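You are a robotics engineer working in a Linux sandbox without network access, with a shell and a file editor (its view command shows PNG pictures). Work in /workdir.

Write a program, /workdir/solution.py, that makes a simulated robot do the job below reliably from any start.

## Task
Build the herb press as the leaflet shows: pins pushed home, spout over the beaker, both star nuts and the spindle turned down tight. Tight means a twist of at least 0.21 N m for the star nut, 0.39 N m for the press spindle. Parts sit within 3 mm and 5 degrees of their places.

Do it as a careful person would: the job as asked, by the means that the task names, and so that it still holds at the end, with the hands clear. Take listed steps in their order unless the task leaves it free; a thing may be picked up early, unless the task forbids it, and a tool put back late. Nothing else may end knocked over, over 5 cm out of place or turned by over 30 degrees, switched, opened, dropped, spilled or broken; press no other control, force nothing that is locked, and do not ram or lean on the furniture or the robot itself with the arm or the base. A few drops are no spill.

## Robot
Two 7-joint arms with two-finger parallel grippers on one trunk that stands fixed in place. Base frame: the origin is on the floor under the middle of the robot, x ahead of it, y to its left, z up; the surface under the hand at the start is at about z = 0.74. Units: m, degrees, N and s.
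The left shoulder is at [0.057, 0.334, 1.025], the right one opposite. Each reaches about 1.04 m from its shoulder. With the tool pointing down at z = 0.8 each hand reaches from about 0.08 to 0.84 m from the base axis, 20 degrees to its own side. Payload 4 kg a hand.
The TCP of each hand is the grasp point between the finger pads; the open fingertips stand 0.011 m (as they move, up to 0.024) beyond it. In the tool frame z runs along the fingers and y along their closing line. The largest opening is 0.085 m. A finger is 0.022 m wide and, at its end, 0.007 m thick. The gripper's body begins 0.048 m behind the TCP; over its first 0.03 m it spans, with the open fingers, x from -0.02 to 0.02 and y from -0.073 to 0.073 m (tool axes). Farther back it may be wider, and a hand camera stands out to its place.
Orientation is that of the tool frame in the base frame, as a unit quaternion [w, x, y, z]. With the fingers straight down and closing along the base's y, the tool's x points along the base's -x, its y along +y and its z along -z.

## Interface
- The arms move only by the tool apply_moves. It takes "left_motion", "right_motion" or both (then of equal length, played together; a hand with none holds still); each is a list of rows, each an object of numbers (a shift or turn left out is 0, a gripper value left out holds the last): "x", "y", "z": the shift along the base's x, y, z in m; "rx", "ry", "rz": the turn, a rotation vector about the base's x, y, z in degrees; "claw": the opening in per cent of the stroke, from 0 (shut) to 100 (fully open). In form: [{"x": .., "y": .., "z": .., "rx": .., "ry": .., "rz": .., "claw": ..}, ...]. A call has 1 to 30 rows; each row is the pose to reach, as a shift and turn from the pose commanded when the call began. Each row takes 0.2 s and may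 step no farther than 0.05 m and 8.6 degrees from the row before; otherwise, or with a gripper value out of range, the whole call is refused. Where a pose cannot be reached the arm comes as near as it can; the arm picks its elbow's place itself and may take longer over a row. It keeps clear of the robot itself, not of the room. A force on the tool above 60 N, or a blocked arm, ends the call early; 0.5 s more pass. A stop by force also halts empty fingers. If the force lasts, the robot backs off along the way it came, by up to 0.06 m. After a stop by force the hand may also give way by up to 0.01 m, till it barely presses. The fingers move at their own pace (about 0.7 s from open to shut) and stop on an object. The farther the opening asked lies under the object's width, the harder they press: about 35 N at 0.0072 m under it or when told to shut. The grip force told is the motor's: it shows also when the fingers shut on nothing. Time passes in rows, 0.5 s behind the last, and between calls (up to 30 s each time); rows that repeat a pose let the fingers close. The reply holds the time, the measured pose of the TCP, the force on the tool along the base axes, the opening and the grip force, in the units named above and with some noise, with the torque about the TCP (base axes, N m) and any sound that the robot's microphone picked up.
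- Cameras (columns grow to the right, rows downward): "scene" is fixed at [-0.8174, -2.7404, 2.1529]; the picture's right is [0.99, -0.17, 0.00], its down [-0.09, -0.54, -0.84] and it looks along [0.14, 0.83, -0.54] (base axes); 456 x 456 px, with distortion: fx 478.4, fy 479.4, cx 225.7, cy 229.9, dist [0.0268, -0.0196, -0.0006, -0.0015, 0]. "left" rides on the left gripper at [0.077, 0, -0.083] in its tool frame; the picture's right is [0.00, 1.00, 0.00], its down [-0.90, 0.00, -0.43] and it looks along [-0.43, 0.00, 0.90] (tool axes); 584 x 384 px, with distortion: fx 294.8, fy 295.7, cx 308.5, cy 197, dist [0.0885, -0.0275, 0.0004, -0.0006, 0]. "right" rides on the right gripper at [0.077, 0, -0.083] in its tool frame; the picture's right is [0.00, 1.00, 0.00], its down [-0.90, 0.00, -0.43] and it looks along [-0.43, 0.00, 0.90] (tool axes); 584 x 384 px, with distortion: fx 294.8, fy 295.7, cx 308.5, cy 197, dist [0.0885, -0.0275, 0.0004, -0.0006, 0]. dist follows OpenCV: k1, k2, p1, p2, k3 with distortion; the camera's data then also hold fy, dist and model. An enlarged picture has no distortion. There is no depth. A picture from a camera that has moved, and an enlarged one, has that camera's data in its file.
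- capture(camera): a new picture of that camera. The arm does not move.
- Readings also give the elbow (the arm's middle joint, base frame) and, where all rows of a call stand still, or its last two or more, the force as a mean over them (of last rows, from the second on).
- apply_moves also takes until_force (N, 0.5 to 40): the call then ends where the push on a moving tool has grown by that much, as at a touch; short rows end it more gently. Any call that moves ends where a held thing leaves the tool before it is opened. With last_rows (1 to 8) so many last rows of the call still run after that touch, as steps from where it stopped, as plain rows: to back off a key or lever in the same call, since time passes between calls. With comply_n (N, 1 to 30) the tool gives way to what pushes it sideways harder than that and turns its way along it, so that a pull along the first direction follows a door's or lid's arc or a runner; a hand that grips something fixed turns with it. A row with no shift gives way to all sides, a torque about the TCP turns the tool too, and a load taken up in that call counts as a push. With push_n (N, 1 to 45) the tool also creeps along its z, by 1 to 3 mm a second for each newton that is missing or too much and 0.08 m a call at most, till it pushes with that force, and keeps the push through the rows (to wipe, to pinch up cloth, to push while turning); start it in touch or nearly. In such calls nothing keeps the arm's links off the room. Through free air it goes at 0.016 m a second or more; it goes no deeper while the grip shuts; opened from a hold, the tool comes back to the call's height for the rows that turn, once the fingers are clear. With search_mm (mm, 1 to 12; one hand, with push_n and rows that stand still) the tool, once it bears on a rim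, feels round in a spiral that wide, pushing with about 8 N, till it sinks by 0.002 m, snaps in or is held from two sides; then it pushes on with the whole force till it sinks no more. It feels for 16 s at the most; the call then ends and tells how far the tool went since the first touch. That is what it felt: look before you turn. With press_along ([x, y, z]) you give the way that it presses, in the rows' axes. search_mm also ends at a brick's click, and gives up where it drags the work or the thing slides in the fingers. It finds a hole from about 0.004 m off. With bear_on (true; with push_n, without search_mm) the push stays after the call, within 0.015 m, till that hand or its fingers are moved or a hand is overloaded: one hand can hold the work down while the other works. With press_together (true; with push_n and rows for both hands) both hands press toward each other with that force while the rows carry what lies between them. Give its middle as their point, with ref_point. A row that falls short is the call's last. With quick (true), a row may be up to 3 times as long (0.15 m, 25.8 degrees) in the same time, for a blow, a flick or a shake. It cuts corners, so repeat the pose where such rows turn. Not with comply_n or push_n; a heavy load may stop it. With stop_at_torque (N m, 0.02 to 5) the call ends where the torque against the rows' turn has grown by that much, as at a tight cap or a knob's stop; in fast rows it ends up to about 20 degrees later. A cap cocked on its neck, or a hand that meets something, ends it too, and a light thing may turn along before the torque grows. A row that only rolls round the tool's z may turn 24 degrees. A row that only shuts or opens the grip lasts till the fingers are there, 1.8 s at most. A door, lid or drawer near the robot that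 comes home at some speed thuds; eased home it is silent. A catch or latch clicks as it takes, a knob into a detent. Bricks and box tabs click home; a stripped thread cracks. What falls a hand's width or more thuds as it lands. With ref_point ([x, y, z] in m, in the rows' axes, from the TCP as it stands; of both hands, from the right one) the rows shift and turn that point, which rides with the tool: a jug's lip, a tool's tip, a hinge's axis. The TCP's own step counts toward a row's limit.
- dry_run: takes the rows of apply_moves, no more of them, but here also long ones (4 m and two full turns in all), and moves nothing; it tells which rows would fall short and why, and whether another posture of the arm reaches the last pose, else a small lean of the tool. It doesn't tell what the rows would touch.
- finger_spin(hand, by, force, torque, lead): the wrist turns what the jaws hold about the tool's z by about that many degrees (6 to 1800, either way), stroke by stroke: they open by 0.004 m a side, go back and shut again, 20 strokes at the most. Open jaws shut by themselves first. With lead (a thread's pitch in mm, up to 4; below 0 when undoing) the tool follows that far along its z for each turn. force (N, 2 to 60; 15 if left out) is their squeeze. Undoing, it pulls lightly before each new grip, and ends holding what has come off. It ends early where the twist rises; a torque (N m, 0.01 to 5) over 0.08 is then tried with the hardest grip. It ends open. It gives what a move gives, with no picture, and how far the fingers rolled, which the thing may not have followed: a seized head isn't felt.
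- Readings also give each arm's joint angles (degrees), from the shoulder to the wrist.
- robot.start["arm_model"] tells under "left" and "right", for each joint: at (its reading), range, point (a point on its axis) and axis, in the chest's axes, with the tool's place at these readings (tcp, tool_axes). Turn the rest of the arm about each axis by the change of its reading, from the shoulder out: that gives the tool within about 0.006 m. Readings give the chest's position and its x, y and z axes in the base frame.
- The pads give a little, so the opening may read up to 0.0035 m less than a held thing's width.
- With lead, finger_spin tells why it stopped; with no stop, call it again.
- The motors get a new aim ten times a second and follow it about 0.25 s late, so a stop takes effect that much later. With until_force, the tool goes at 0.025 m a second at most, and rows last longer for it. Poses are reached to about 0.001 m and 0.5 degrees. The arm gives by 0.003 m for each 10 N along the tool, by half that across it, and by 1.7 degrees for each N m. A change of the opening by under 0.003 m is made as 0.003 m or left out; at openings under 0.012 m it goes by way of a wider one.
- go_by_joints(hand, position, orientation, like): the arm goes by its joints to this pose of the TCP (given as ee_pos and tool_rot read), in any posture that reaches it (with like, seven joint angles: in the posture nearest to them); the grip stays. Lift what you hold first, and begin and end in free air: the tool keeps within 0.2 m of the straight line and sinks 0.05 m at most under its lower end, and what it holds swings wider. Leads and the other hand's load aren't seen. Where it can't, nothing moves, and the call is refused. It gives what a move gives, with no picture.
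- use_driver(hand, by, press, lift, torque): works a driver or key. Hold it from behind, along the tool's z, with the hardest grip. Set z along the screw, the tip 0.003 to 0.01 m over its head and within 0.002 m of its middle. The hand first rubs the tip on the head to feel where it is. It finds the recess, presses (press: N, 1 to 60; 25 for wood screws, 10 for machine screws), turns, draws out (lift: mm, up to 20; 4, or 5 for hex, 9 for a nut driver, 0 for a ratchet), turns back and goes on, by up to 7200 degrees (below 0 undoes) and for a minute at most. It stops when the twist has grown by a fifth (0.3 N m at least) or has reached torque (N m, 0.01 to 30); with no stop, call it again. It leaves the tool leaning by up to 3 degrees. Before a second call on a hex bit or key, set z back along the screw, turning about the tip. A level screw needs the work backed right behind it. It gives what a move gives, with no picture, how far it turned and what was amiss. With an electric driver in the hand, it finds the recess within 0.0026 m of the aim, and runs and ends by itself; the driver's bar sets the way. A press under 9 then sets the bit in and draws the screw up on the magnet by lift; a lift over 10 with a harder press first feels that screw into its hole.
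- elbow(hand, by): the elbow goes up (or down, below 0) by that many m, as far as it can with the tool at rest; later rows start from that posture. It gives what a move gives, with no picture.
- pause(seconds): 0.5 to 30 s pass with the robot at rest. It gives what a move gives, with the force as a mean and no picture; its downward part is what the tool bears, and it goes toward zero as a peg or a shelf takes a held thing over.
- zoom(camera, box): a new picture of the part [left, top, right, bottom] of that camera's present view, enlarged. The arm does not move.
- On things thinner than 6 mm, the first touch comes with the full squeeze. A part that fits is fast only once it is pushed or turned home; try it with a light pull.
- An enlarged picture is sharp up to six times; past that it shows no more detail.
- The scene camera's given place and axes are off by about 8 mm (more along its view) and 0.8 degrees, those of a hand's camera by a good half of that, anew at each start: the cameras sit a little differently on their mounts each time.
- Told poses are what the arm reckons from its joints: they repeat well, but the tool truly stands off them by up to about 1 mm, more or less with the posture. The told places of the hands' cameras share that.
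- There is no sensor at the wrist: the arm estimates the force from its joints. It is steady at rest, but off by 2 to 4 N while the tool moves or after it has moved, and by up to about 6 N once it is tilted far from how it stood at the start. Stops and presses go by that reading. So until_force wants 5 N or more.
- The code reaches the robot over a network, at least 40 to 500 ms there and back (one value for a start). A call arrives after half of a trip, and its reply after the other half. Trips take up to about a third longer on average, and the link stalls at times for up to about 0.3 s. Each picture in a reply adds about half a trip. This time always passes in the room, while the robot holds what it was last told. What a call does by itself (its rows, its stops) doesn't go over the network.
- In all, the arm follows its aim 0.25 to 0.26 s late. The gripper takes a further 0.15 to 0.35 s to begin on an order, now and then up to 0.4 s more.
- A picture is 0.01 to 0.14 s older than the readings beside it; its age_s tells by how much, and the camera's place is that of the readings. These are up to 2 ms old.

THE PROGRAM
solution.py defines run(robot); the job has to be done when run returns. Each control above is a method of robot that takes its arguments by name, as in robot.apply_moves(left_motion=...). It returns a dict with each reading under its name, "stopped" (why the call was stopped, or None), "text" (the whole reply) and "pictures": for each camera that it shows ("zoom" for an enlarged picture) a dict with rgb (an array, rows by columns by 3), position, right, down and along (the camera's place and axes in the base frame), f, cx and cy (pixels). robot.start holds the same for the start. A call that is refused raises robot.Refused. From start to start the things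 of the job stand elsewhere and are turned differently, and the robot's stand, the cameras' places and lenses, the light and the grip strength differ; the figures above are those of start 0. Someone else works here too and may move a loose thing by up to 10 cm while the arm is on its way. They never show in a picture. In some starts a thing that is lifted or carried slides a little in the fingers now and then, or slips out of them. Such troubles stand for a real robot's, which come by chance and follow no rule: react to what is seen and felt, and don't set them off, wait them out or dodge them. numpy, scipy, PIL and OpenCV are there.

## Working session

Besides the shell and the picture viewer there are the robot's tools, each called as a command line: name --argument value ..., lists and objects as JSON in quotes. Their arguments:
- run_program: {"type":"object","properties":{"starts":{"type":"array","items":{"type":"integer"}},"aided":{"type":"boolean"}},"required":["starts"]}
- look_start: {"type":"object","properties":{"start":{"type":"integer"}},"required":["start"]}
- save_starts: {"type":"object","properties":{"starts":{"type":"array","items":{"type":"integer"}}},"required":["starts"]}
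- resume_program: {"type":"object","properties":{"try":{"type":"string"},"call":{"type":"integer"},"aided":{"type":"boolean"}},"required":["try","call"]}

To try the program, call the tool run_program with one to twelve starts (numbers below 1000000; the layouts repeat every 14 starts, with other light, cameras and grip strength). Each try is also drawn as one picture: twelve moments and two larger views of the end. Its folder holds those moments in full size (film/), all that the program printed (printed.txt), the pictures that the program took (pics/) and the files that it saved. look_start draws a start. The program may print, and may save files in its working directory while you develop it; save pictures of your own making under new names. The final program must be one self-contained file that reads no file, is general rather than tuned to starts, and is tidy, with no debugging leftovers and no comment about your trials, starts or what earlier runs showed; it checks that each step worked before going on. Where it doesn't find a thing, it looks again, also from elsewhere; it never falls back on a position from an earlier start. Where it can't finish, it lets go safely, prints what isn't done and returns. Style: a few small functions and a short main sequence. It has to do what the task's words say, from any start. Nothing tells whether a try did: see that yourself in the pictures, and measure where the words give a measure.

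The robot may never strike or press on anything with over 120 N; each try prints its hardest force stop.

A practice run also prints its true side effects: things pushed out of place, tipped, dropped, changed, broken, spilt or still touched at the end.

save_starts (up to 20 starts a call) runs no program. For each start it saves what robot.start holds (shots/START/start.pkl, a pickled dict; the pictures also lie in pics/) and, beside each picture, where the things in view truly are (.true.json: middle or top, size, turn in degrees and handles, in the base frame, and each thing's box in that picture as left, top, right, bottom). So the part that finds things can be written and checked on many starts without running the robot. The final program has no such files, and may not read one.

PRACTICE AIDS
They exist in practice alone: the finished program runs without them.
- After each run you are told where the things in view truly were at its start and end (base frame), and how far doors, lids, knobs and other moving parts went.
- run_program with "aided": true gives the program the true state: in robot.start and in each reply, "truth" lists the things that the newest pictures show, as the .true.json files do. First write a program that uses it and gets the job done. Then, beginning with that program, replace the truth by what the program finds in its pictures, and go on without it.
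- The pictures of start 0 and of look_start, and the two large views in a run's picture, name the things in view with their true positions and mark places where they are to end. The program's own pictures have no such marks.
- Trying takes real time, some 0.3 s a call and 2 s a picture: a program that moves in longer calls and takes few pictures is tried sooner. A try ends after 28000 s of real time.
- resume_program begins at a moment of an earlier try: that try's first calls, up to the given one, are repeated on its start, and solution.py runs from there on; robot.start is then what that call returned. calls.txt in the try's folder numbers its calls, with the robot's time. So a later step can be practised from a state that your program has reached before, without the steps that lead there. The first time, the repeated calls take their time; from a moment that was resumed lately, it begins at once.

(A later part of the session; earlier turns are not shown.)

```bash
cd /workdir && cat src/a_geom.py src/b_solid.py src/c_parts.py
```

```text
"""Builds the herb press of the leaflet.

The parts are found by fitting their outlines to pictures from the hand cameras. For each step, one hand takes the part
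and feels it into its seat while the other watches from the side; nuts and spindle are then turned down until the twist
shows them tight. After any trouble the hands are cleared, the table is looked over again and the step is tried anew.
"""
from bisect import insort
from collections import Counter, namedtuple
from contextlib import suppress
from functools import lru_cache
from itertools import islice, product

import cv2
import numpy as np
from numpy.linalg import inv as inverse
from scipy import ndimage
from scipy.spatial.transform import Rotation

TABLE = 0.74
UP = np.array([0.0, 0.0, 1.0])


def frame(pos=(0, 0, 0), turn=(0, 0, 0)):
    """A pose as a 4 x 4 matrix, from a place and a rotation vector in degrees."""
    pose = np.eye(4)
    pose[:3, :3] = cv2.Rodrigues(np.radians(np.asarray(turn, float)))[0]
    pose[:3, 3] = pos
    return pose


def yawed(yaw, pos=(0, 0, 0)):
    return frame(pos, (0, 0, yaw))


def along_z(mm):
    return frame((0, 0, mm / 1000))


def apply(pose, points):
    return np.asarray(points) @ pose[:3, :3].T + pose[:3, 3]


def turn_of(pose):
    return Rotation.from_matrix(pose[:3, :3]).as_rotvec(degrees=True)


def bearing_of(vectors):
    return np.degrees(np.arctan2(vectors[..., 1], vectors[..., 0]))


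def yaw_of(pose):
    return bearing_of(pose[:3, 0])


def tilt_of(pose):
    return np.degrees(np.arccos(np.clip(pose[..., 2, 2], -1, 1)))


def wrap(angle, period=360):
    return (angle + period / 2) % period - period / 2


def dot(vectors, others):
    return (vectors * others).sum(axis=-1)


def unit(vectors):
    return vectors / np.maximum(np.linalg.norm(vectors, axis=-1, keepdims=True), 1e-12)


DOWN = frame(turn=(0, 180, 0))


def tool_pose(state):
    """The pose for a state: x, y, z, the lean as a turn about x and y, and the yaw."""
    return frame(state[:3], (state[3], state[4], 0)) @ yawed(state[5]) @ DOWN


def tool_state(pose, near_yaw=0.0):
    axis = np.cross(-UP, pose[:3, 2])
    lean = unit(axis) * np.degrees(np.arctan2(np.linalg.norm(axis), -pose[2, 2]))
    yaw = yaw_of(frame(turn=-lean) @ pose @ DOWN)
    return np.r_[pose[:3, 3], lean[:2], near_yaw + wrap(yaw - near_yaw)]


class Solid:
    """A box, or a cylinder along its own z. Sizes are in mm. A flat one is only a mark to be seen."""

    def __init__(self, size, at, turn=(0, 0, 0), bore=0, lobes=0, rims=(-1, 1), clear=False):
        self.round = len(size) == 2
        self.half = np.array([size[0], size[-2], size[-1]]) / 2000
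        self.pose = frame(np.array(at) / 1000, turn)
        self.back = inverse(self.pose)
        self.bore, self.lobes, self.rims, self.clear = bore / 2000, lobes / 1000, rims, clear
        self.mark, self.extent = size[-1] == 0, np.abs(self.pose[:3, :3]) @ self.half

    def distance(self, points):
        p = apply(self.back, points)
        gaps = np.abs(p) - self.half
        if self.round:
            radius = np.hypot(p[:, 0], p[:, 1])
            wall = np.maximum(radius - self.half[0], self.bore - radius if self.bore else -1)
            gaps = np.c_[wall, gaps[:, 2]]
        return np.linalg.norm(np.maximum(gaps, 0), axis=1) + np.minimum(gaps.max(axis=1), 0)

    def hides(self, eye, points):
        """Which of the points it screens from the eye; a camera's own housing does not count."""
        start = apply(self.back, eye)
        way = apply(self.back, points) - start
        way[np.abs(way) < 1e-9] = 1e-9
        half = self.half - [self.lobes * 2, self.lobes * 2, 0] - 0.0003
        ends = np.array([(-half - start) / way, (half - start) / way])
        enter = np.maximum(ends.min(axis=0).max(axis=1), 0.03 / np.linalg.norm(way, axis=1))
        leave = np.minimum(ends.max(axis=0).min(axis=1), 1)
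        if not self.round:
            return enter < leave
        flat = (way[:, :2] ** 2).sum(axis=1)
        middle = -way[:, :2] @ start[:2] / flat
        miss = start[:2] @ start[:2] - middle ** 2 * flat
        outer, inner = (np.sqrt(np.maximum(r ** 2 - miss, 0) / flat) for r in (half[0], self.bore + 0.0003))
        enter, leave = np.maximum(enter, middle - outer), np.minimum(leave, middle + outer)
        through_bore = (self.bore > 0) & (enter >= middle - inner) & (leave <= middle + inner)
        return (enter < leave) & ~through_bore

    def edges(self, eye, step):
        """Points on its edges and its outline as seen from the eye, with their directions; fewer along a slender box."""
        curves = []
        radius, _, height = self.half
        if self.round:
            angle = np.linspace(0, 2 * np.pi, max(16, int(2 * np.pi * radius / step)) + 1)
            outer = radius - self.lobes * (1 - np.cos(6 * angle))
            rims = [(outer, height), (self.bore, height)] if 1 in self.rims else []
            rims += [(outer, -height)] if -1 in self.rims and height else []
            curves += [np.c_[r * np.cos(angle), r * np.sin(angle), 0 * angle + z] for r, z in rims if np.any(r)]
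            seen_from, rim = apply(self.back, eye)[:2], np.c_[outer * np.cos(angle), outer * np.sin(angle)]
            if np.hypot(*seen_from) > 1.5 * radius and height:
                aside = wrap(bearing_of(seen_from - rim) - bearing_of(seen_from))
                curves += [np.linspace([x, y, -height], [x, y, height], int(2 * height / step) + 3)
                           for x, y in rim[[aside.argmin(), aside.argmax()]]]
        elif self.rims:
            corners = {(x, y, z) for x in (-1, 1) for y in (-1, 1) for z in ((0,) if self.mark else (-1, 1))}
            for corner in sorted(corners):
                for axis in np.flatnonzero(np.array(corner) < 0):
                    start = corner * self.half
                    end = np.where(np.arange(3) == axis, -start, start)
                    length = 2 * min(self.half[axis], 2 * np.median(self.half))
                    curves.append(np.linspace(start, end, int(length / step) + 3))
        points = np.vstack([(c[1:] + c[:-1]) / 2 for c in curves] + [np.zeros((0, 3))])
        ways = np.vstack([unit(np.diff(c, axis=0)) for c in curves] + [np.zeros((0, 3))])
        return apply(self.pose, points), ways @ self.pose[:3, :3].T

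    @lru_cache(None)
    def skin(self, step):
        """Points all over its surface."""
        axes = [np.linspace(-h, h, int(np.ceil(2 * h / step)) + 1) for h in self.half]
        grid = np.stack(np.meshgrid(*axes), axis=-1).reshape(-1, 3)
        grid = grid[np.isclose(np.abs(grid), self.half).any(axis=1)]
        if self.round:
            radius = np.maximum(np.hypot(grid[:, 0], grid[:, 1]), 1e-9)
            wanted = np.maximum(np.abs(grid[:, :2]).max(axis=1), self.bore)
            grid[:, :2] *= (wanted / radius)[:, None]
        return apply(self.pose, grid)


class Thing:
    """A rigid thing made of solids, at a pose."""

    def __init__(self, kind, pose, solids=None):
        self.kind, self.pose, self.solids = kind, pose, solids or SHAPES[kind]
        self.body = [s for s in self.solids if not s.mark]
        corners = np.array([s.pose[:3, 3] + sign * s.extent for s in self.body for sign in SIDES])
        self.middle = (corners.min(axis=0) + corners.max(axis=0)) / 2
        self.radius = np.linalg.norm(np.ptp(corners, axis=0)) / 2

    @property
    def place(self):
        return self.pose[:3, 3]

    @property
    def centre(self):
        return apply(self.pose, self.middle)

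    def distance(self, points, limit=0.02):
        """The least distance from the points to it, up to a limit."""
        points = points[np.square(points - self.centre) @ np.ones(3) < (self.radius + limit) ** 2]
        points, gaps = (points - self.place) @ self.pose[:3, :3], [limit]
        for solid in self.body if len(points) else ():
            x, y, z = (np.abs(points - solid.pose[:3, 3]) < solid.extent + limit).T
            if len(near := points[x & y & z]):
                gaps.append(solid.distance(near).min())
        return min(gaps)

    def skin(self, step=0.004):
        return apply(self.pose, np.vstack([solid.skin(step) for solid in self.body]))

    def gap(self, others):
        """How far it is from the nearest of the others; below zero, how deep it is in one."""
        points = np.vstack([self.skin(), apply(self.pose, self.body[0].pose[:3, 3])])
        return min([0.02] + [other.distance(points) for other in others])

    def hides(self, eye, points):
        back = inverse(self.pose)
        eye, points = apply(back, eye), apply(back, points)
        return np.any([s.hides(eye, points) & (not s.clear) for s in self.body], axis=0)

    def edges(self, eye, step, others=()):
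        """Its edge points that the eye can see and their directions, in its own frame."""
        points, ways = [], []
        for solid in self.solids:
            p, w = solid.edges(apply(inverse(self.pose), eye), step)
            keep = np.ones(len(p), bool)
            for other in self.body:
                if other is not solid and not solid.mark:
                    keep &= other.distance(p) > 0.0002
            points.append(p[keep])
            ways.append(w[keep])
        points, ways = np.vstack(points), np.vstack(ways)
        for thing in (self, *others):
            seen = ~thing.hides(eye, apply(self.pose, points))
            points, ways = points[seen], ways[seen]
        return points, ways


ALONG_X, ALONG_Y, OVER = (0, 90, 0), (90, 0, 0), (0, 180, 0)
SIDES = (1, -1)
SHAPES = {
    "base": [Solid((185, 210, 10), (-32.6, 0, 5)), Solid((59.8, 58), (0, 0, 39)),
             Solid((51.3, 0), (-90, 0, 14.3), bore=46.2)]
    + [solid for s in SIDES for solid in (Solid((33.3, 35.7, 40.3), (0, 80 * s, 30.15)),
                                          Solid((12.9, 20.9, 0), (0, 80 * s, 50.3)),
                                          Solid((8.8, 0), (-16.7, 80 * s, 35), ALONG_X))],
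    "leaflet": [Solid((3, 420, 297), (-24, 0, 132.5), (0, 27, 0)), Solid((193, 420, 0), (0, 0, 2)),
                Solid((140, 410, 60), (15, 0, 30), rims=()), Solid((199, 420, 14), (0, 0, 7), rims=(), clear=True)],
    "rest": [Solid((80, 230, 40), (0, 0, 20)), Solid((17.7, 0), (0, -75, 40))],
    "cradle": [Solid((71, 100, 8), (0, 0, 4)), Solid((20, 100, 10.5), (25.5, 0, 13.25))],
    "pan": [Solid((119.2, 22.6), (0, 0, 22.7), bore=113.6), Solid((111, 11.8), (0, 0, 5.9), rims=()),
            Solid((108.5, 0), (0, 0, 13.4)), Solid((7.7, 32), (-74, 0, 14.3), ALONG_X, rims=())]
    + [Solid((5.2, 10, 4.8), apply(yawed(a), (41.4, 0, 14.5)), (0, 0, a)) for a in range(30, 360, 60)],
    "basket": [Solid((75.6, 70), (0, 0, 35), bore=73), Solid((73, 54), (0, 0, 27), rims=())],
    "crossbar": [Solid((34, 200, 16), (0, 0, 8)), Solid((27.5, 0), (0, 0, 16), bore=17.3)]
    + [Solid((9.3, 0), (0, 80 * s, 16)) for s in SIDES],
    "upright": [Solid((12, 20, 154), (0, 0, 77)), Solid((8, 26), (0, 0, 167))]
    + [Solid((8.6, 0), (6 * s, 0, 25), ALONG_X) for s in SIDES],
    "spindle": [Solid((15.8, 63.7), (0, 0, 35.35)), Solid((9, 4), (0, 0, 1.5)), Solid((25.8, 22), (0, 0, 78.2)),
                Solid((9, 87), (0, 0, 79.3), ALONG_Y, rims=())]
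    + [Solid((15.6, 13), (0, 50 * s, 79.3), ALONG_Y, rims=()) for s in SIDES],
    "plate": [Solid((68.6, 5.5), (0, 0, 2.75)), Solid((24, 26), (0, 0, 18.5))],
    "pin": [Solid((17.9, 27), (0, 0, 13.7)), Solid((7.7, 39), (0, 0, -19.5))],
    "beaker": [Solid((42.9, 49), (0, 0, 26), bore=40, rims=(-1,), clear=True),
               Solid((46.3, 2), (0, 0, 51.4), bore=40, rims=(1,), clear=True)],
    "nut": [Solid((33.6, 11.6), (0, 0, 14), lobes=1.5), Solid((21.5, 8.2), (0, 0, 4.1)),
            Solid((8, 0), (0, 0, 0)), Solid((9, 0), (0, 0, 19.8), lobes=0.4)],
}


def posed(mm, turn=(0, 0, 0)):
    return frame(np.array(mm) / 1000, turn)


def lying(middle, height, turn):
    """The pose of a thing on its side, with the point of its axis that lies so far along at this height."""
    return posed((0, 0, height), turn) @ along_z(-middle)


# The ways in which things rest, if not only on their foot, and the places that the holders have for them.
STANDING = np.eye(4)
LIES = {"spindle": [lying(79.3, 14.4, (0, -85, 0)), STANDING],
        "upright": [lying(90, 6, ALONG_X), yawed(90) @ lying(90, 10, ALONG_Y), STANDING],
        "crossbar": [yawed(90)],
        "pin": [lying(0, 9, (0, 86, 0))],
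        "beaker": [STANDING, lying(25, 21.5, ALONG_X)],
        "basket": [STANDING, lying(35, 37.8, ALONG_X)],
        "nut": [STANDING, lying(14, 15.5, ALONG_Y), lying(20, 0, OVER), lying(0, 10, (0, 65, 0))]}
SLOTS = {"upright": ("rest", [posed((0, y, 8)) for y in (30, 85, -30, -85)]),
         "pin": ("cradle", [posed((-2, 28 * s, 17.3), (0, -90, 0)) for s in SIDES])}

# Things that look the same however they are turned, and the turns worth trying for those that nearly do.
TURNED = ("beaker", "basket", "plate", "pin")
SPINS = {"pan": range(0, 360, 10), "nut": (0, 20, -20), "spindle": (6, -6)}
SYMMETRY = {"pan": 360, "upright": 180, "crossbar": 180, "spindle": 180}

# A grip: its point and width, and how far the fingertips go beyond the point (mm); the directions of the closing
# line round the part's axis and the tool's leans from that axis (degrees); the opening to ask for (mm); a cost; and
# the turn of the closing line toward the axis, for a part that has to be taken by its ends.
Grip = namedtuple("Grip", "point width depth bearings leans squeeze cost skew", defaults=[(0, 12, 25, 35, 45), 0, 0, 0])
ANY, ROUND, STEEP = range(0, 360, 15), range(0, 180, 15), (45, 55, 65, 90, 110, 135)
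GRIPS = {
    "upright": [Grip((0, 0, 130), 12, 16, [90]), Grip((0, 0, 130), 20, 16, [0]),
                Grip((0, 0, 169), 8, 10, ROUND, cost=3)]
    + [grip for z, cost in ((100, 6), (130, 8), (75, 9)) for grip in (Grip((6, 0, z), 20, 7.5, [0, 180], STEEP, 0, cost),
                                                                      Grip((10, 0, z), 12, 12, [90, 270], STEEP, 0, cost))],
    "pin": [Grip((0, 0, 19), 18, 4, ROUND, (90, 80, 75, 70, 65)), Grip((0, 0, -6), 66, 3, ANY, [0], 0, 8, 90)],
    "beaker": [Grip((0, 0, 33), 42.8, 13, ROUND, squeeze=38.5), Grip((0, 0, 28), 42.8, 9, ROUND, STEEP, 38.5, 6),
               Grip((0, 0, 26), 52, 9, ANY, [0], 48, 8, 90)],
    "pan": [Grip((0, 58, 27), 4, 9, ANY)],
    "basket": [Grip((0, 0, 56), 75.6, 11, ROUND, squeeze=72), Grip((0, 0, 42), 75.6, 7, ROUND, STEEP, 72, 6)],
    "plate": [Grip((0, 0, 20), 24, 11, ROUND)],
    "crossbar": [Grip((off, 0, 9), 34, 6.5, [90, 270], cost=off / 10) for off in (0, 30, 60)],
    "nut": [Grip((0, 0, 14), 28.8, 10, [30, 90, 150]), Grip((0, 0, 14), 31, 7, ROUND, (45, 55, 75, 90, 110), cost=6),
            Grip((0, 0, 5), 28.8, 7, [30, 90, 150], [135], cost=6)],
    "spindle": [Grip((0, 0, 39), 16, 4.5, [*ROUND, 5, 10, 170, 175], (35, 45, 55, 85, 100, 115)),
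                Grip((0, 0, 79), 25.8, 10, [90])],
}

# A step of the leaflet: the part, its seat on the base, the turns about the seat's axis that it may have, the height
# over the seat from which it goes in (mm), the earlier steps whose parts carry it, and the length of its thread (mm).
Step = namedtuple("Step", "kind seat spins entry hosts thread", defaults=[(), 0])
STEPS = [Step("upright", posed((0, 80, 10)), (0, 180), 46), Step("upright", posed((0, -80, 10)), (0, 180), 46),
         Step("pin", posed((-16.65, 80, 35), (0, -90, 0)), ANY, 45),
         Step("pin", posed((-16.65, -80, 35), (0, -90, 0)), ANY, 45),
         Step("beaker", posed((-90, 0, 10)), ANY, 11), Step("pan", along_z(60), (0,), 16),
         Step("basket", along_z(72), ANY, 14, [5]), Step("plate", along_z(126), ANY, 22, [6]),
         Step("crossbar", along_z(164), (0, 180), 32, [0, 1]),
         Step("nut", posed((0, 80, 187)), ANY, 9, [0], 7), Step("nut", posed((0, -80, 187)), ANY, 9, [1], 7),
         Step("spindle", along_z(170.3), ANY, 16, [8], 12)]
NEEDED = Counter(["base", "leaflet", "rest", "cradle"] + [step.kind for step in STEPS])

# How a threaded part is turned: the thread's pitch, the height at which the fingers meet the part and how far they go
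# beyond, their opening on the way back and on the stroke, and their lift between strokes (mm); the tool's yaw on the
# part, the period of that, the stroke and its idle first part (degrees); the twist to stop at and to end with (N m).
Drive = namedtuple("Drive", "pitch height depth opening squeeze lift phase period stroke slack stop twist")
DRIVES = {"nut": Drive(1.25, 14, 6, 42, 0, 0, 30, 60, 120, 0, 0.4, 0.62),
          "spindle": Drive(2, 79, 13, 50, 50, 38, 60, 180, 207, 27, 0.5, 0.8)}


def lies_of(kind):
    return LIES.get(kind, [STANDING])


def fingertip(opening):
    """How far the fingertips stand beyond the TCP at this opening, both in mm."""
    return np.sqrt(57.1 ** 2 - (opening / 2 - 5.7) ** 2) - 33.1


@lru_cache(None)
def gripper(opening):
    """The solids of a hand in the tool frame, the eight of the fingers first."""
    half, tip = opening / 2, fingertip(opening)
    paired = [(-11, 11, half, half + 7, tip - 37.5, tip), (-11, 11, half + 7, half + 13, tip - 37.5, tip - 6),
              (-19.5, 19.5, half - 2, half + 19, tip - 60, tip - 38), (-14, 14, half + 19, half + 33, tip - 60, tip - 45),
              (-19.5, 19.5, half - 2, 52 + half / 2, -50, tip - 58), (-20, 20, 0, 62 + half / 4, -90, -47)]
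    spans = [(x0, x1, s * y0, s * y1, z0, z1) for x0, x1, y0, y1, z0, z1 in paired for s in SIDES]
    spans += [(64, 97, -15, 15, -116, -84), (37, 70, -15, 15, -125, -95), (-54, -30, -18, 18, -120, -83),
              (34, 79, -47, 47, -166, -134)]
    boxes = [Solid(np.abs(np.diff(span)[::2]), np.reshape(span, (3, 2)).mean(axis=1)) for span in spans]
    return boxes + [Solid((78, 270), (0, 0, -225))]
```

```bash
cd /workdir && cat src/d_vision.py src/e_arm.py
```

```text
class Picture:
    """An undistorted picture with its camera's pose and the hands that screen its view."""

    def __init__(self, data, arm, screens):
        self.rgb, self.f, self.centre = data["rgb"], data["f"], np.array([data["cx"], data["cy"]])
        self.arm, self.tool, self.pose, self.screens = arm, arm.pose, arm.pose @ arm.mount, screens
        lab = cv2.cvtColor(self.rgb.astype(np.float32) / 255, cv2.COLOR_RGB2Lab) * np.float32([1, 1.5, 1.5])
        self.lab = cv2.GaussianBlur(lab, (0, 0), 0.8)

    @property
    def eye(self):
        return self.pose[:3, 3]

    def project(self, points):
        p = apply(inverse(self.pose), points)
        return self.centre + self.f * p[..., :2] / np.maximum(p[..., 2:], 1e-3)

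    def scale(self, point):
        """Pixels per metre at that point."""
        return self.f / max(apply(inverse(self.pose), point)[2], 0.02)

    def shows(self, pixels, margin=3):
        return np.all((pixels >= margin) & (pixels < np.array(self.rgb.shape[1::-1]) - margin), axis=-1)

    def open_view(self, known):
        """A mask at a quarter of its size: 0 on the hands, on the leaflet and along the edges of the known things."""
        rows, columns = np.mgrid[:self.rgb.shape[0]:4, :self.rgb.shape[1]:4]
        rays = np.c_[(np.c_[columns.ravel(), rows.ravel()] - self.centre) / self.f, np.ones(rows.size)]
        screens = self.screens + [thing for thing in known if thing.kind == "leaflet"]
        hidden = np.any([thing.hides(self.eye, apply(self.pose, rays)) for thing in screens], axis=0).reshape(rows.shape)
        for thing in known:
            column, row = np.int32(Outline(thing, self, [t for t in known if t is not thing]).pixels().T / 4)
            hidden[row, column] = True
        return cv2.erode(np.float32(~hidden), np.ones((3, 3)))

    def changes(self, earlier):
        """A mask that is 1 where it differs from an earlier picture that was taken near by."""
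        corners = [(self.eye[0] + x, self.eye[1] + y, TABLE) for x in (-0.1, 0.1) for y in (-0.1, 0.1)]
        warp = cv2.getPerspectiveTransform(*np.float32([earlier.project(corners), self.project(corners)]))
        old = cv2.warpPerspective(earlier.lab, warp, self.rgb.shape[1::-1], borderMode=cv2.BORDER_REPLICATE)
        new, near = self.lab - np.median(self.lab - old, axis=(0, 1)), np.ones((5, 5))
        change = np.linalg.norm(new - np.clip(new, cv2.erode(old, near), cv2.dilate(old, near)), axis=2)
        return cv2.dilate(np.float32(change > 7), np.ones((7, 7)))


def sample(image, pixels, border=cv2.BORDER_REPLICATE):
    return cv2.remap(image, pixels.astype(np.float32), None, cv2.INTER_LINEAR, borderMode=border)


class Outline:
    """The edge points of a thing that a picture should show, and the edges found near them."""

    def __init__(self, thing, picture, others=()):
        self.thing, self.picture, self.scale = thing, picture, picture.scale(thing.place)
        step = max(4 / self.scale, 0.001)
        points, ways = thing.edges(picture.eye, step, [*others, *picture.screens])
        pixels = picture.project(apply(thing.pose, points))
        along = picture.project(apply(thing.pose, points + ways * step)) - pixels
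        keep = picture.shows(pixels) & (np.linalg.norm(along, axis=1) > 1.2)
        self.points, self.along = points[keep], unit(along[keep])
        self.normals = self.along[:, ::-1] * [1, -1]

    def pixels(self):
        return self.picture.project(apply(self.thing.pose, self.points))

    def match(self, reach):
        """Take for each point the nearest strong edge within about that distance."""
        self.range = max(reach * self.scale, 1.5)
        offsets = np.arange(-np.ceil(2 * self.range) - 1, np.ceil(2 * self.range) + 1.1, 0.5)
        across = self.pixels()[:, None] + offsets[:, None] * self.normals[:, None]
        colours = np.mean([sample(self.picture.lab, across + k * self.along[:, None]) for k in (-1.5, 0, 1.5)], axis=0)
        slope = np.linalg.norm(colours[:, 2:] - colours[:, :-2], axis=2)
        before, here, after, offsets = slope[:, :-2], slope[:, 1:-1], slope[:, 2:], offsets[2:-2]
        worth = np.sqrt(here) * (here >= before) * (here > after) * np.exp(-0.5 * (offsets / self.range) ** 2)
        best = np.arange(len(worth)), worth.argmax(axis=1)
        shift = offsets[best[1]] + (before - after)[best] / np.minimum(4 * (before + after - 2 * here)[best], -1e-6)
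        self.weight = np.clip((here[best] - 0.6) / 2, 0, 1) * (worth[best] > 0)
        self.found = self.pixels() + (shift * (self.weight > 0))[:, None] * self.normals

    def misses(self):
        return ((self.found - self.pixels()) * self.normals).sum(axis=1)

    def hits(self):
        return self.weight * np.exp(-(self.misses() / (1.4 * self.range)) ** 2)

    def equations(self, plays):
        """The normal equations for the misses over the six motions of each play."""
        places = apply(self.thing.pose, self.points)
        local = apply(inverse(self.picture.pose), places)
        pull = np.c_[self.normals, -(self.normals * local[:, :2]).sum(axis=1) / local[:, 2]]
        pull = (pull * self.picture.f / local[:, 2:]) @ self.picture.pose[:3, :3].T
        change = np.hstack([p.lever(self.thing, places, pull) - p.lever(self.picture, places, pull) for p in plays])
        weighted = change.T * self.weight / (1 + (self.misses() / self.range) ** 2) ** 2 / self.range ** 2
        return weighted @ change, weighted @ self.misses()


class Play:
    """How far some things or pictures may shift (mm) and turn (degrees) as one, in these axes or each in its own."""

    def __init__(self, members, spread, axes=None):
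        self.spread = np.array(spread) / [1000, 1000, 1000, 1, 1, 1]
        self.axes = {member: member.pose if axes is None else axes for member in members}

    def lever(self, member, places, pull):
        if member not in self.axes:
            return np.zeros((len(places), 6))
        axes = self.axes[member]
        return np.c_[pull @ axes[:3, :3], np.radians(np.cross(places - axes[:3, 3], pull) @ axes[:3, :3])] * self.spread

    def move(self, amounts):
        for member, axes in self.axes.items():
            member.pose = axes @ frame(*np.split(amounts * self.spread, 2)) @ inverse(axes) @ member.pose


def descend(things, pictures, plays, others, reaches):
    """Use the plays to bring the things onto edges within their reaches. Returns their outlines."""
    starts = {member: member.pose for play in plays for member in play.axes}
    moved = np.zeros(6 * len(plays))
    for shares in ((1, 0.7, 0.5), (0.3, 0.15, 0)):
        outlines = [Outline(t, p, [o for o in (*things, *others) if o is not t]) for t in things for p in pictures]
        outlines = [outline for outline in outlines if len(outline.points)]
        for share in np.repeat(shares, 2):
            normal, aim = np.eye(len(moved)), -moved
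            for outline in outlines:
                outline.match(share * reaches[things.index(outline.thing)])
                matrix, vector = outline.equations(plays)
                normal, aim = normal + matrix, aim + vector
            moved = moved + np.linalg.solve(normal, aim)
            restore(starts)
            for play, amounts in zip(plays, moved.reshape(-1, 6)):
                play.move(amounts)
    return outlines


def restore(poses):
    for member, pose in poses.items():
        member.pose = pose


def fit(things, pictures, plays, others, *tries, least=20):
    """Keep the best of several descents. Returns for each thing the share of its outline, of so many points at least,
    that is seen."""
    starts, results = {member: member.pose for play in plays for member in play.axes}, []
    for reaches in tries:
        restore(starts)
        outlines = descend(things, pictures, plays, others, reaches)
        hits = [np.hstack([[]] + [o.hits() for o in outlines if o.thing is thing]) for thing in things]
        shares = [each.sum() / max(len(each), least) for each in hits]
        results.append((np.sqrt([len(each) for each in hits]) @ shares, shares, {m: m.pose for m in starts}))
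    _, shares, poses = max(results, key=lambda result: result[0])
    restore(poses)
    return shares


UPPER_ARM, FOREARM, HAND = 0.421, 0.3144, 0.3095


class Failed(Exception):
    """Something did not work; the message says what."""


def between(start, goal, step, turn=8):
    """States on the straight way to the goal, no more than a step and a turn apart."""
    way = goal - start
    count = max(1, np.linalg.norm(way[:3]) / step, (np.linalg.norm(way[3:5]) + abs(way[5])) / turn)
    return list(np.linspace(start, goal, int(np.ceil(count)) + 1)[1:])


class Arm:
    """An arm with its hand and camera. Its state is the pose commanded, its pose the one measured."""

    def __init__(self, robot, name, side):
        self.robot, self.name, self.side = robot, name, side
        self.shoulder, self.middle = np.array([0.06, 0.33 * side, 1.025]), 0.0
        self.camera = camera = robot.start["pictures"][name]
        self.load = self.grasp = self.empty = self.origin = None
        self.tried = []
        self.note(robot.start)
        self.state = tool_state(self.pose, side * (180 - self.joints[4] - self.joints[6]))
        lens = np.c_[camera["right"], camera["down"], camera["along"]]
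        self.mount = inverse(self.pose) @ frame(camera["position"], turn_of(lens))

    def note(self, reply):
        w, x, y, z = reply[self.name + "_tool_rot"]
        self.pose = frame(reply[self.name + "_ee_pos"], Rotation.from_quat([x, y, z, w]).as_rotvec(degrees=True))
        self.opening, self.joints = reply[self.name + "_gripper_width"] * 1000, reply[self.name + "_joint angles"]
        self.force, self.moment = np.array(reply[self.name + "_force"]), np.array(reply[self.name + "_moment"])
        self.hand = Thing("hand", self.pose, gripper(round(self.opening)))
        if self.load:
            self.load.pose = self.pose @ inverse(self.grasp)

    def posture(self, poses):
        """For tool poses: the seven joint angles with the elbow up and a little out, and the place of the elbow."""
        reach = poses[..., :3, 3] - HAND * poses[..., :3, 2] - self.shoulder
        length, outward = np.linalg.norm(reach, axis=-1, keepdims=True), unit(np.cross(UP, reach))
        along = np.clip((length ** 2 + UPPER_ARM ** 2 - FOREARM ** 2) / (2 * length), -UPPER_ARM, UPPER_ARM)
        swing = np.radians(np.interp(length, (0.3, 0.5), (45, 25)))
        aside = np.cos(swing) * np.cross(unit(reach), outward) + np.sin(swing) * self.side * outward
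        elbow = along * unit(reach) + np.sqrt(UPPER_ARM ** 2 - along ** 2) * aside
        links = unit(np.array([0 * reach + UP, elbow, reach - elbow, poses[..., :3, 2]]))
        hinges = np.array([0 * reach + [0, 1, 0], *unit(np.cross(links[:-1], links[1:])), -poses[..., :3, 1]])
        joints = np.zeros((7, *reach.shape[:-1]))
        joints[::2] = self.side * np.arctan2(dot(np.cross(hinges[:-1], hinges[1:]), links), dot(hinges[:-1], hinges[1:]))
        joints[1::2] = np.arccos(np.clip(dot(links[:-1], links[1:]), -1, 1))
        joints[0] *= -1
        return np.degrees(joints), self.shoulder + elbow

    def strain(self, poses, slack=0):
        """How hard tool poses are for the arm; infinite where they are out of reach."""
        (_, _, _, fold, twist, bend, roll), elbow = self.posture(poses)
        across = self.side * (self.middle - poses[..., 1, 3] + 0.15 * poses[..., 1, 2])
        excess = np.array([(fold - 110) / 34, (70 - fold) / 47, (np.abs(twist) - 60) / 55,
                           (40 - bend) / 22, (bend - 90) / 18, (np.abs(roll) - 110) / 55,
                           (across - 0.05) / 0.1, (np.abs(elbow[..., 1]) - 0.54) / 0.06])
        squares = np.maximum(excess, 0) ** 2
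        return np.where(excess.max(axis=0) < 1 + slack, (2 * squares + 6 * squares ** 4).sum(axis=0), np.inf)

    def state_for(self, pose):
        """The state of a pose, with the yaw that the wrist rolls to."""
        joints = self.posture(pose)[0]
        return tool_state(pose, bearing_of(pose[:3, 3] - self.shoulder) + self.side * (170 - joints[4] - joints[6]))

    def rows(self, states, **more):
        start = tool_pose(self.state)
        changes = [np.r_[s[:3] - self.state[:3], turn_of(tool_pose(s) @ inverse(start))] for s in states]
        return {self.name + "_motion": [dict(zip(("x", "y", "z", "rx", "ry", "rz"), c.tolist()), **more) for c in changes]}

    def go(self, *goals, step=0.04, turn=8, opening=None, **options):
        """Move straight through these states. Returns why the move was stopped, if it was."""
        states = [s for a, b in zip((self.state, *goals), goals) for s in between(a, b, step, turn)]
        claw = {} if opening is None else {"claw": float(np.clip(opening / 0.852, 0, 100))}
        for first in range(0, len(states), 20):
            batch = states[first:first + 20]
            reply = self.robot.apply_moves(**self.rows(batch, **claw), **options)
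            self.note(reply)
            self.state = tool_state(self.pose, (self.state[5] + batch[-1][5]) / 2)
            if self.load and self.opening < self.empty:
                kind, self.load = self.load.kind, None
                raise Failed(f"the {kind} has slipped out of the fingers")
            if "out of reach" in reply["text"]:
                raise Failed(f"the {self.name} arm does not reach")
            if reply["stopped"]:
                return reply["stopped"]
            if "push_n" not in options:
                self.state = batch[-1] + (self.state - batch[-1]) / 4
        return None

    def travel(self, *goals, **options):
        """Move through free air."""
        stopped = self.go(*goals, **options)
        if stopped and "left the tool" in stopped and not self.load:
            stopped = self.go(goals[-1], **options)
        if stopped:
            raise Failed(f"the {self.name} arm was stopped: {stopped}")

    def feel(self, pose, step=0.002, force=7):
        """Move slowly to a pose near by. Returns whether something was touched on the way."""
        return bool(self.go(tool_state(pose, self.state[5]), step=step, turn=4, until_force=force))

    def press(self, way, force, **options):
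        self.go(*[self.state] * 8, push_n=force, press_along=way.tolist(), **options)

    def grip(self, opening):
        self.go(*[self.state] * 4, opening=opening)

    def hold(self, part, squeeze):
        self.load, self.origin, self.grasp = part, part.pose, inverse(part.pose) @ self.pose
        self.empty = min(squeeze + 3, (squeeze + self.opening) / 2)

    def settle_elbow(self, most=360):
        """Bring the arm back to its posture with the tool where it is, unless a joint would have to go too far."""
        joints = self.posture(self.pose)[0]
        x, y, z, w = Rotation.from_matrix(tool_pose(self.state)[:3, :3]).as_quat().tolist()
        if 16 < np.abs(joints - self.joints).max() < most:
            with suppress(self.robot.Refused):
                self.note(self.robot.go_by_joints(hand=self.name, position=self.state[:3].tolist(),
                                                  orientation=[w, x, y, z], like=joints.tolist()))
                self.state = self.state_for(self.pose)

    def cruise(self, goal, opening=None):
        """Move through open air in stages, between which the elbow is kept in its place."""
        for state in between(self.state, goal, 0.1, 55):
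            self.travel(state, step=0.03, opening=opening)
            self.settle_elbow(60)

    def look(self, point=None, span=None, screens=()):
        """A picture that spans so many metres round the point, or the whole view."""
        self.note(self.robot.pause(seconds=0.5))
        size = np.array(self.camera["rgb"].shape[1::-1])
        low, high = np.zeros(2), size
        if point is not None:
            x, y, depth = apply(inverse(self.pose @ self.mount), point)
            scale = self.camera["f"] / max(depth, 0.02)
            half = size / 2 * np.clip(span * scale / size[1], 1 / 6, 1)
            middle = np.clip([self.camera["cx"] + x * scale, self.camera["cy"] + y * scale], half, size - half)
            low, high = middle - half, middle + half
        reply = self.robot.zoom(camera=self.name, box=[round(v) for v in (*low, *high)])
        return Picture(reply["pictures"]["zoom"], self, [Thing("fingers", self.pose, self.hand.solids[:10]), *screens])

    def facing(self, point, distance, roll, lean, bearing=None, aside=15):
        """The state from which the camera sees the point that many degrees off the tool's axis."""
        own = bearing_of(point - self.shoulder)
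        bearing = np.radians(own if bearing is None else bearing)
        state = np.r_[0, 0, 0, lean * np.sin(bearing), -lean * np.cos(bearing), own + self.side * roll]
        sight = self.mount[:3, 3] + distance * frame(turn=(0, -aside, 0))[:3, 2]
        return np.r_[point - apply(tool_pose(state), sight), state[3:]]
```

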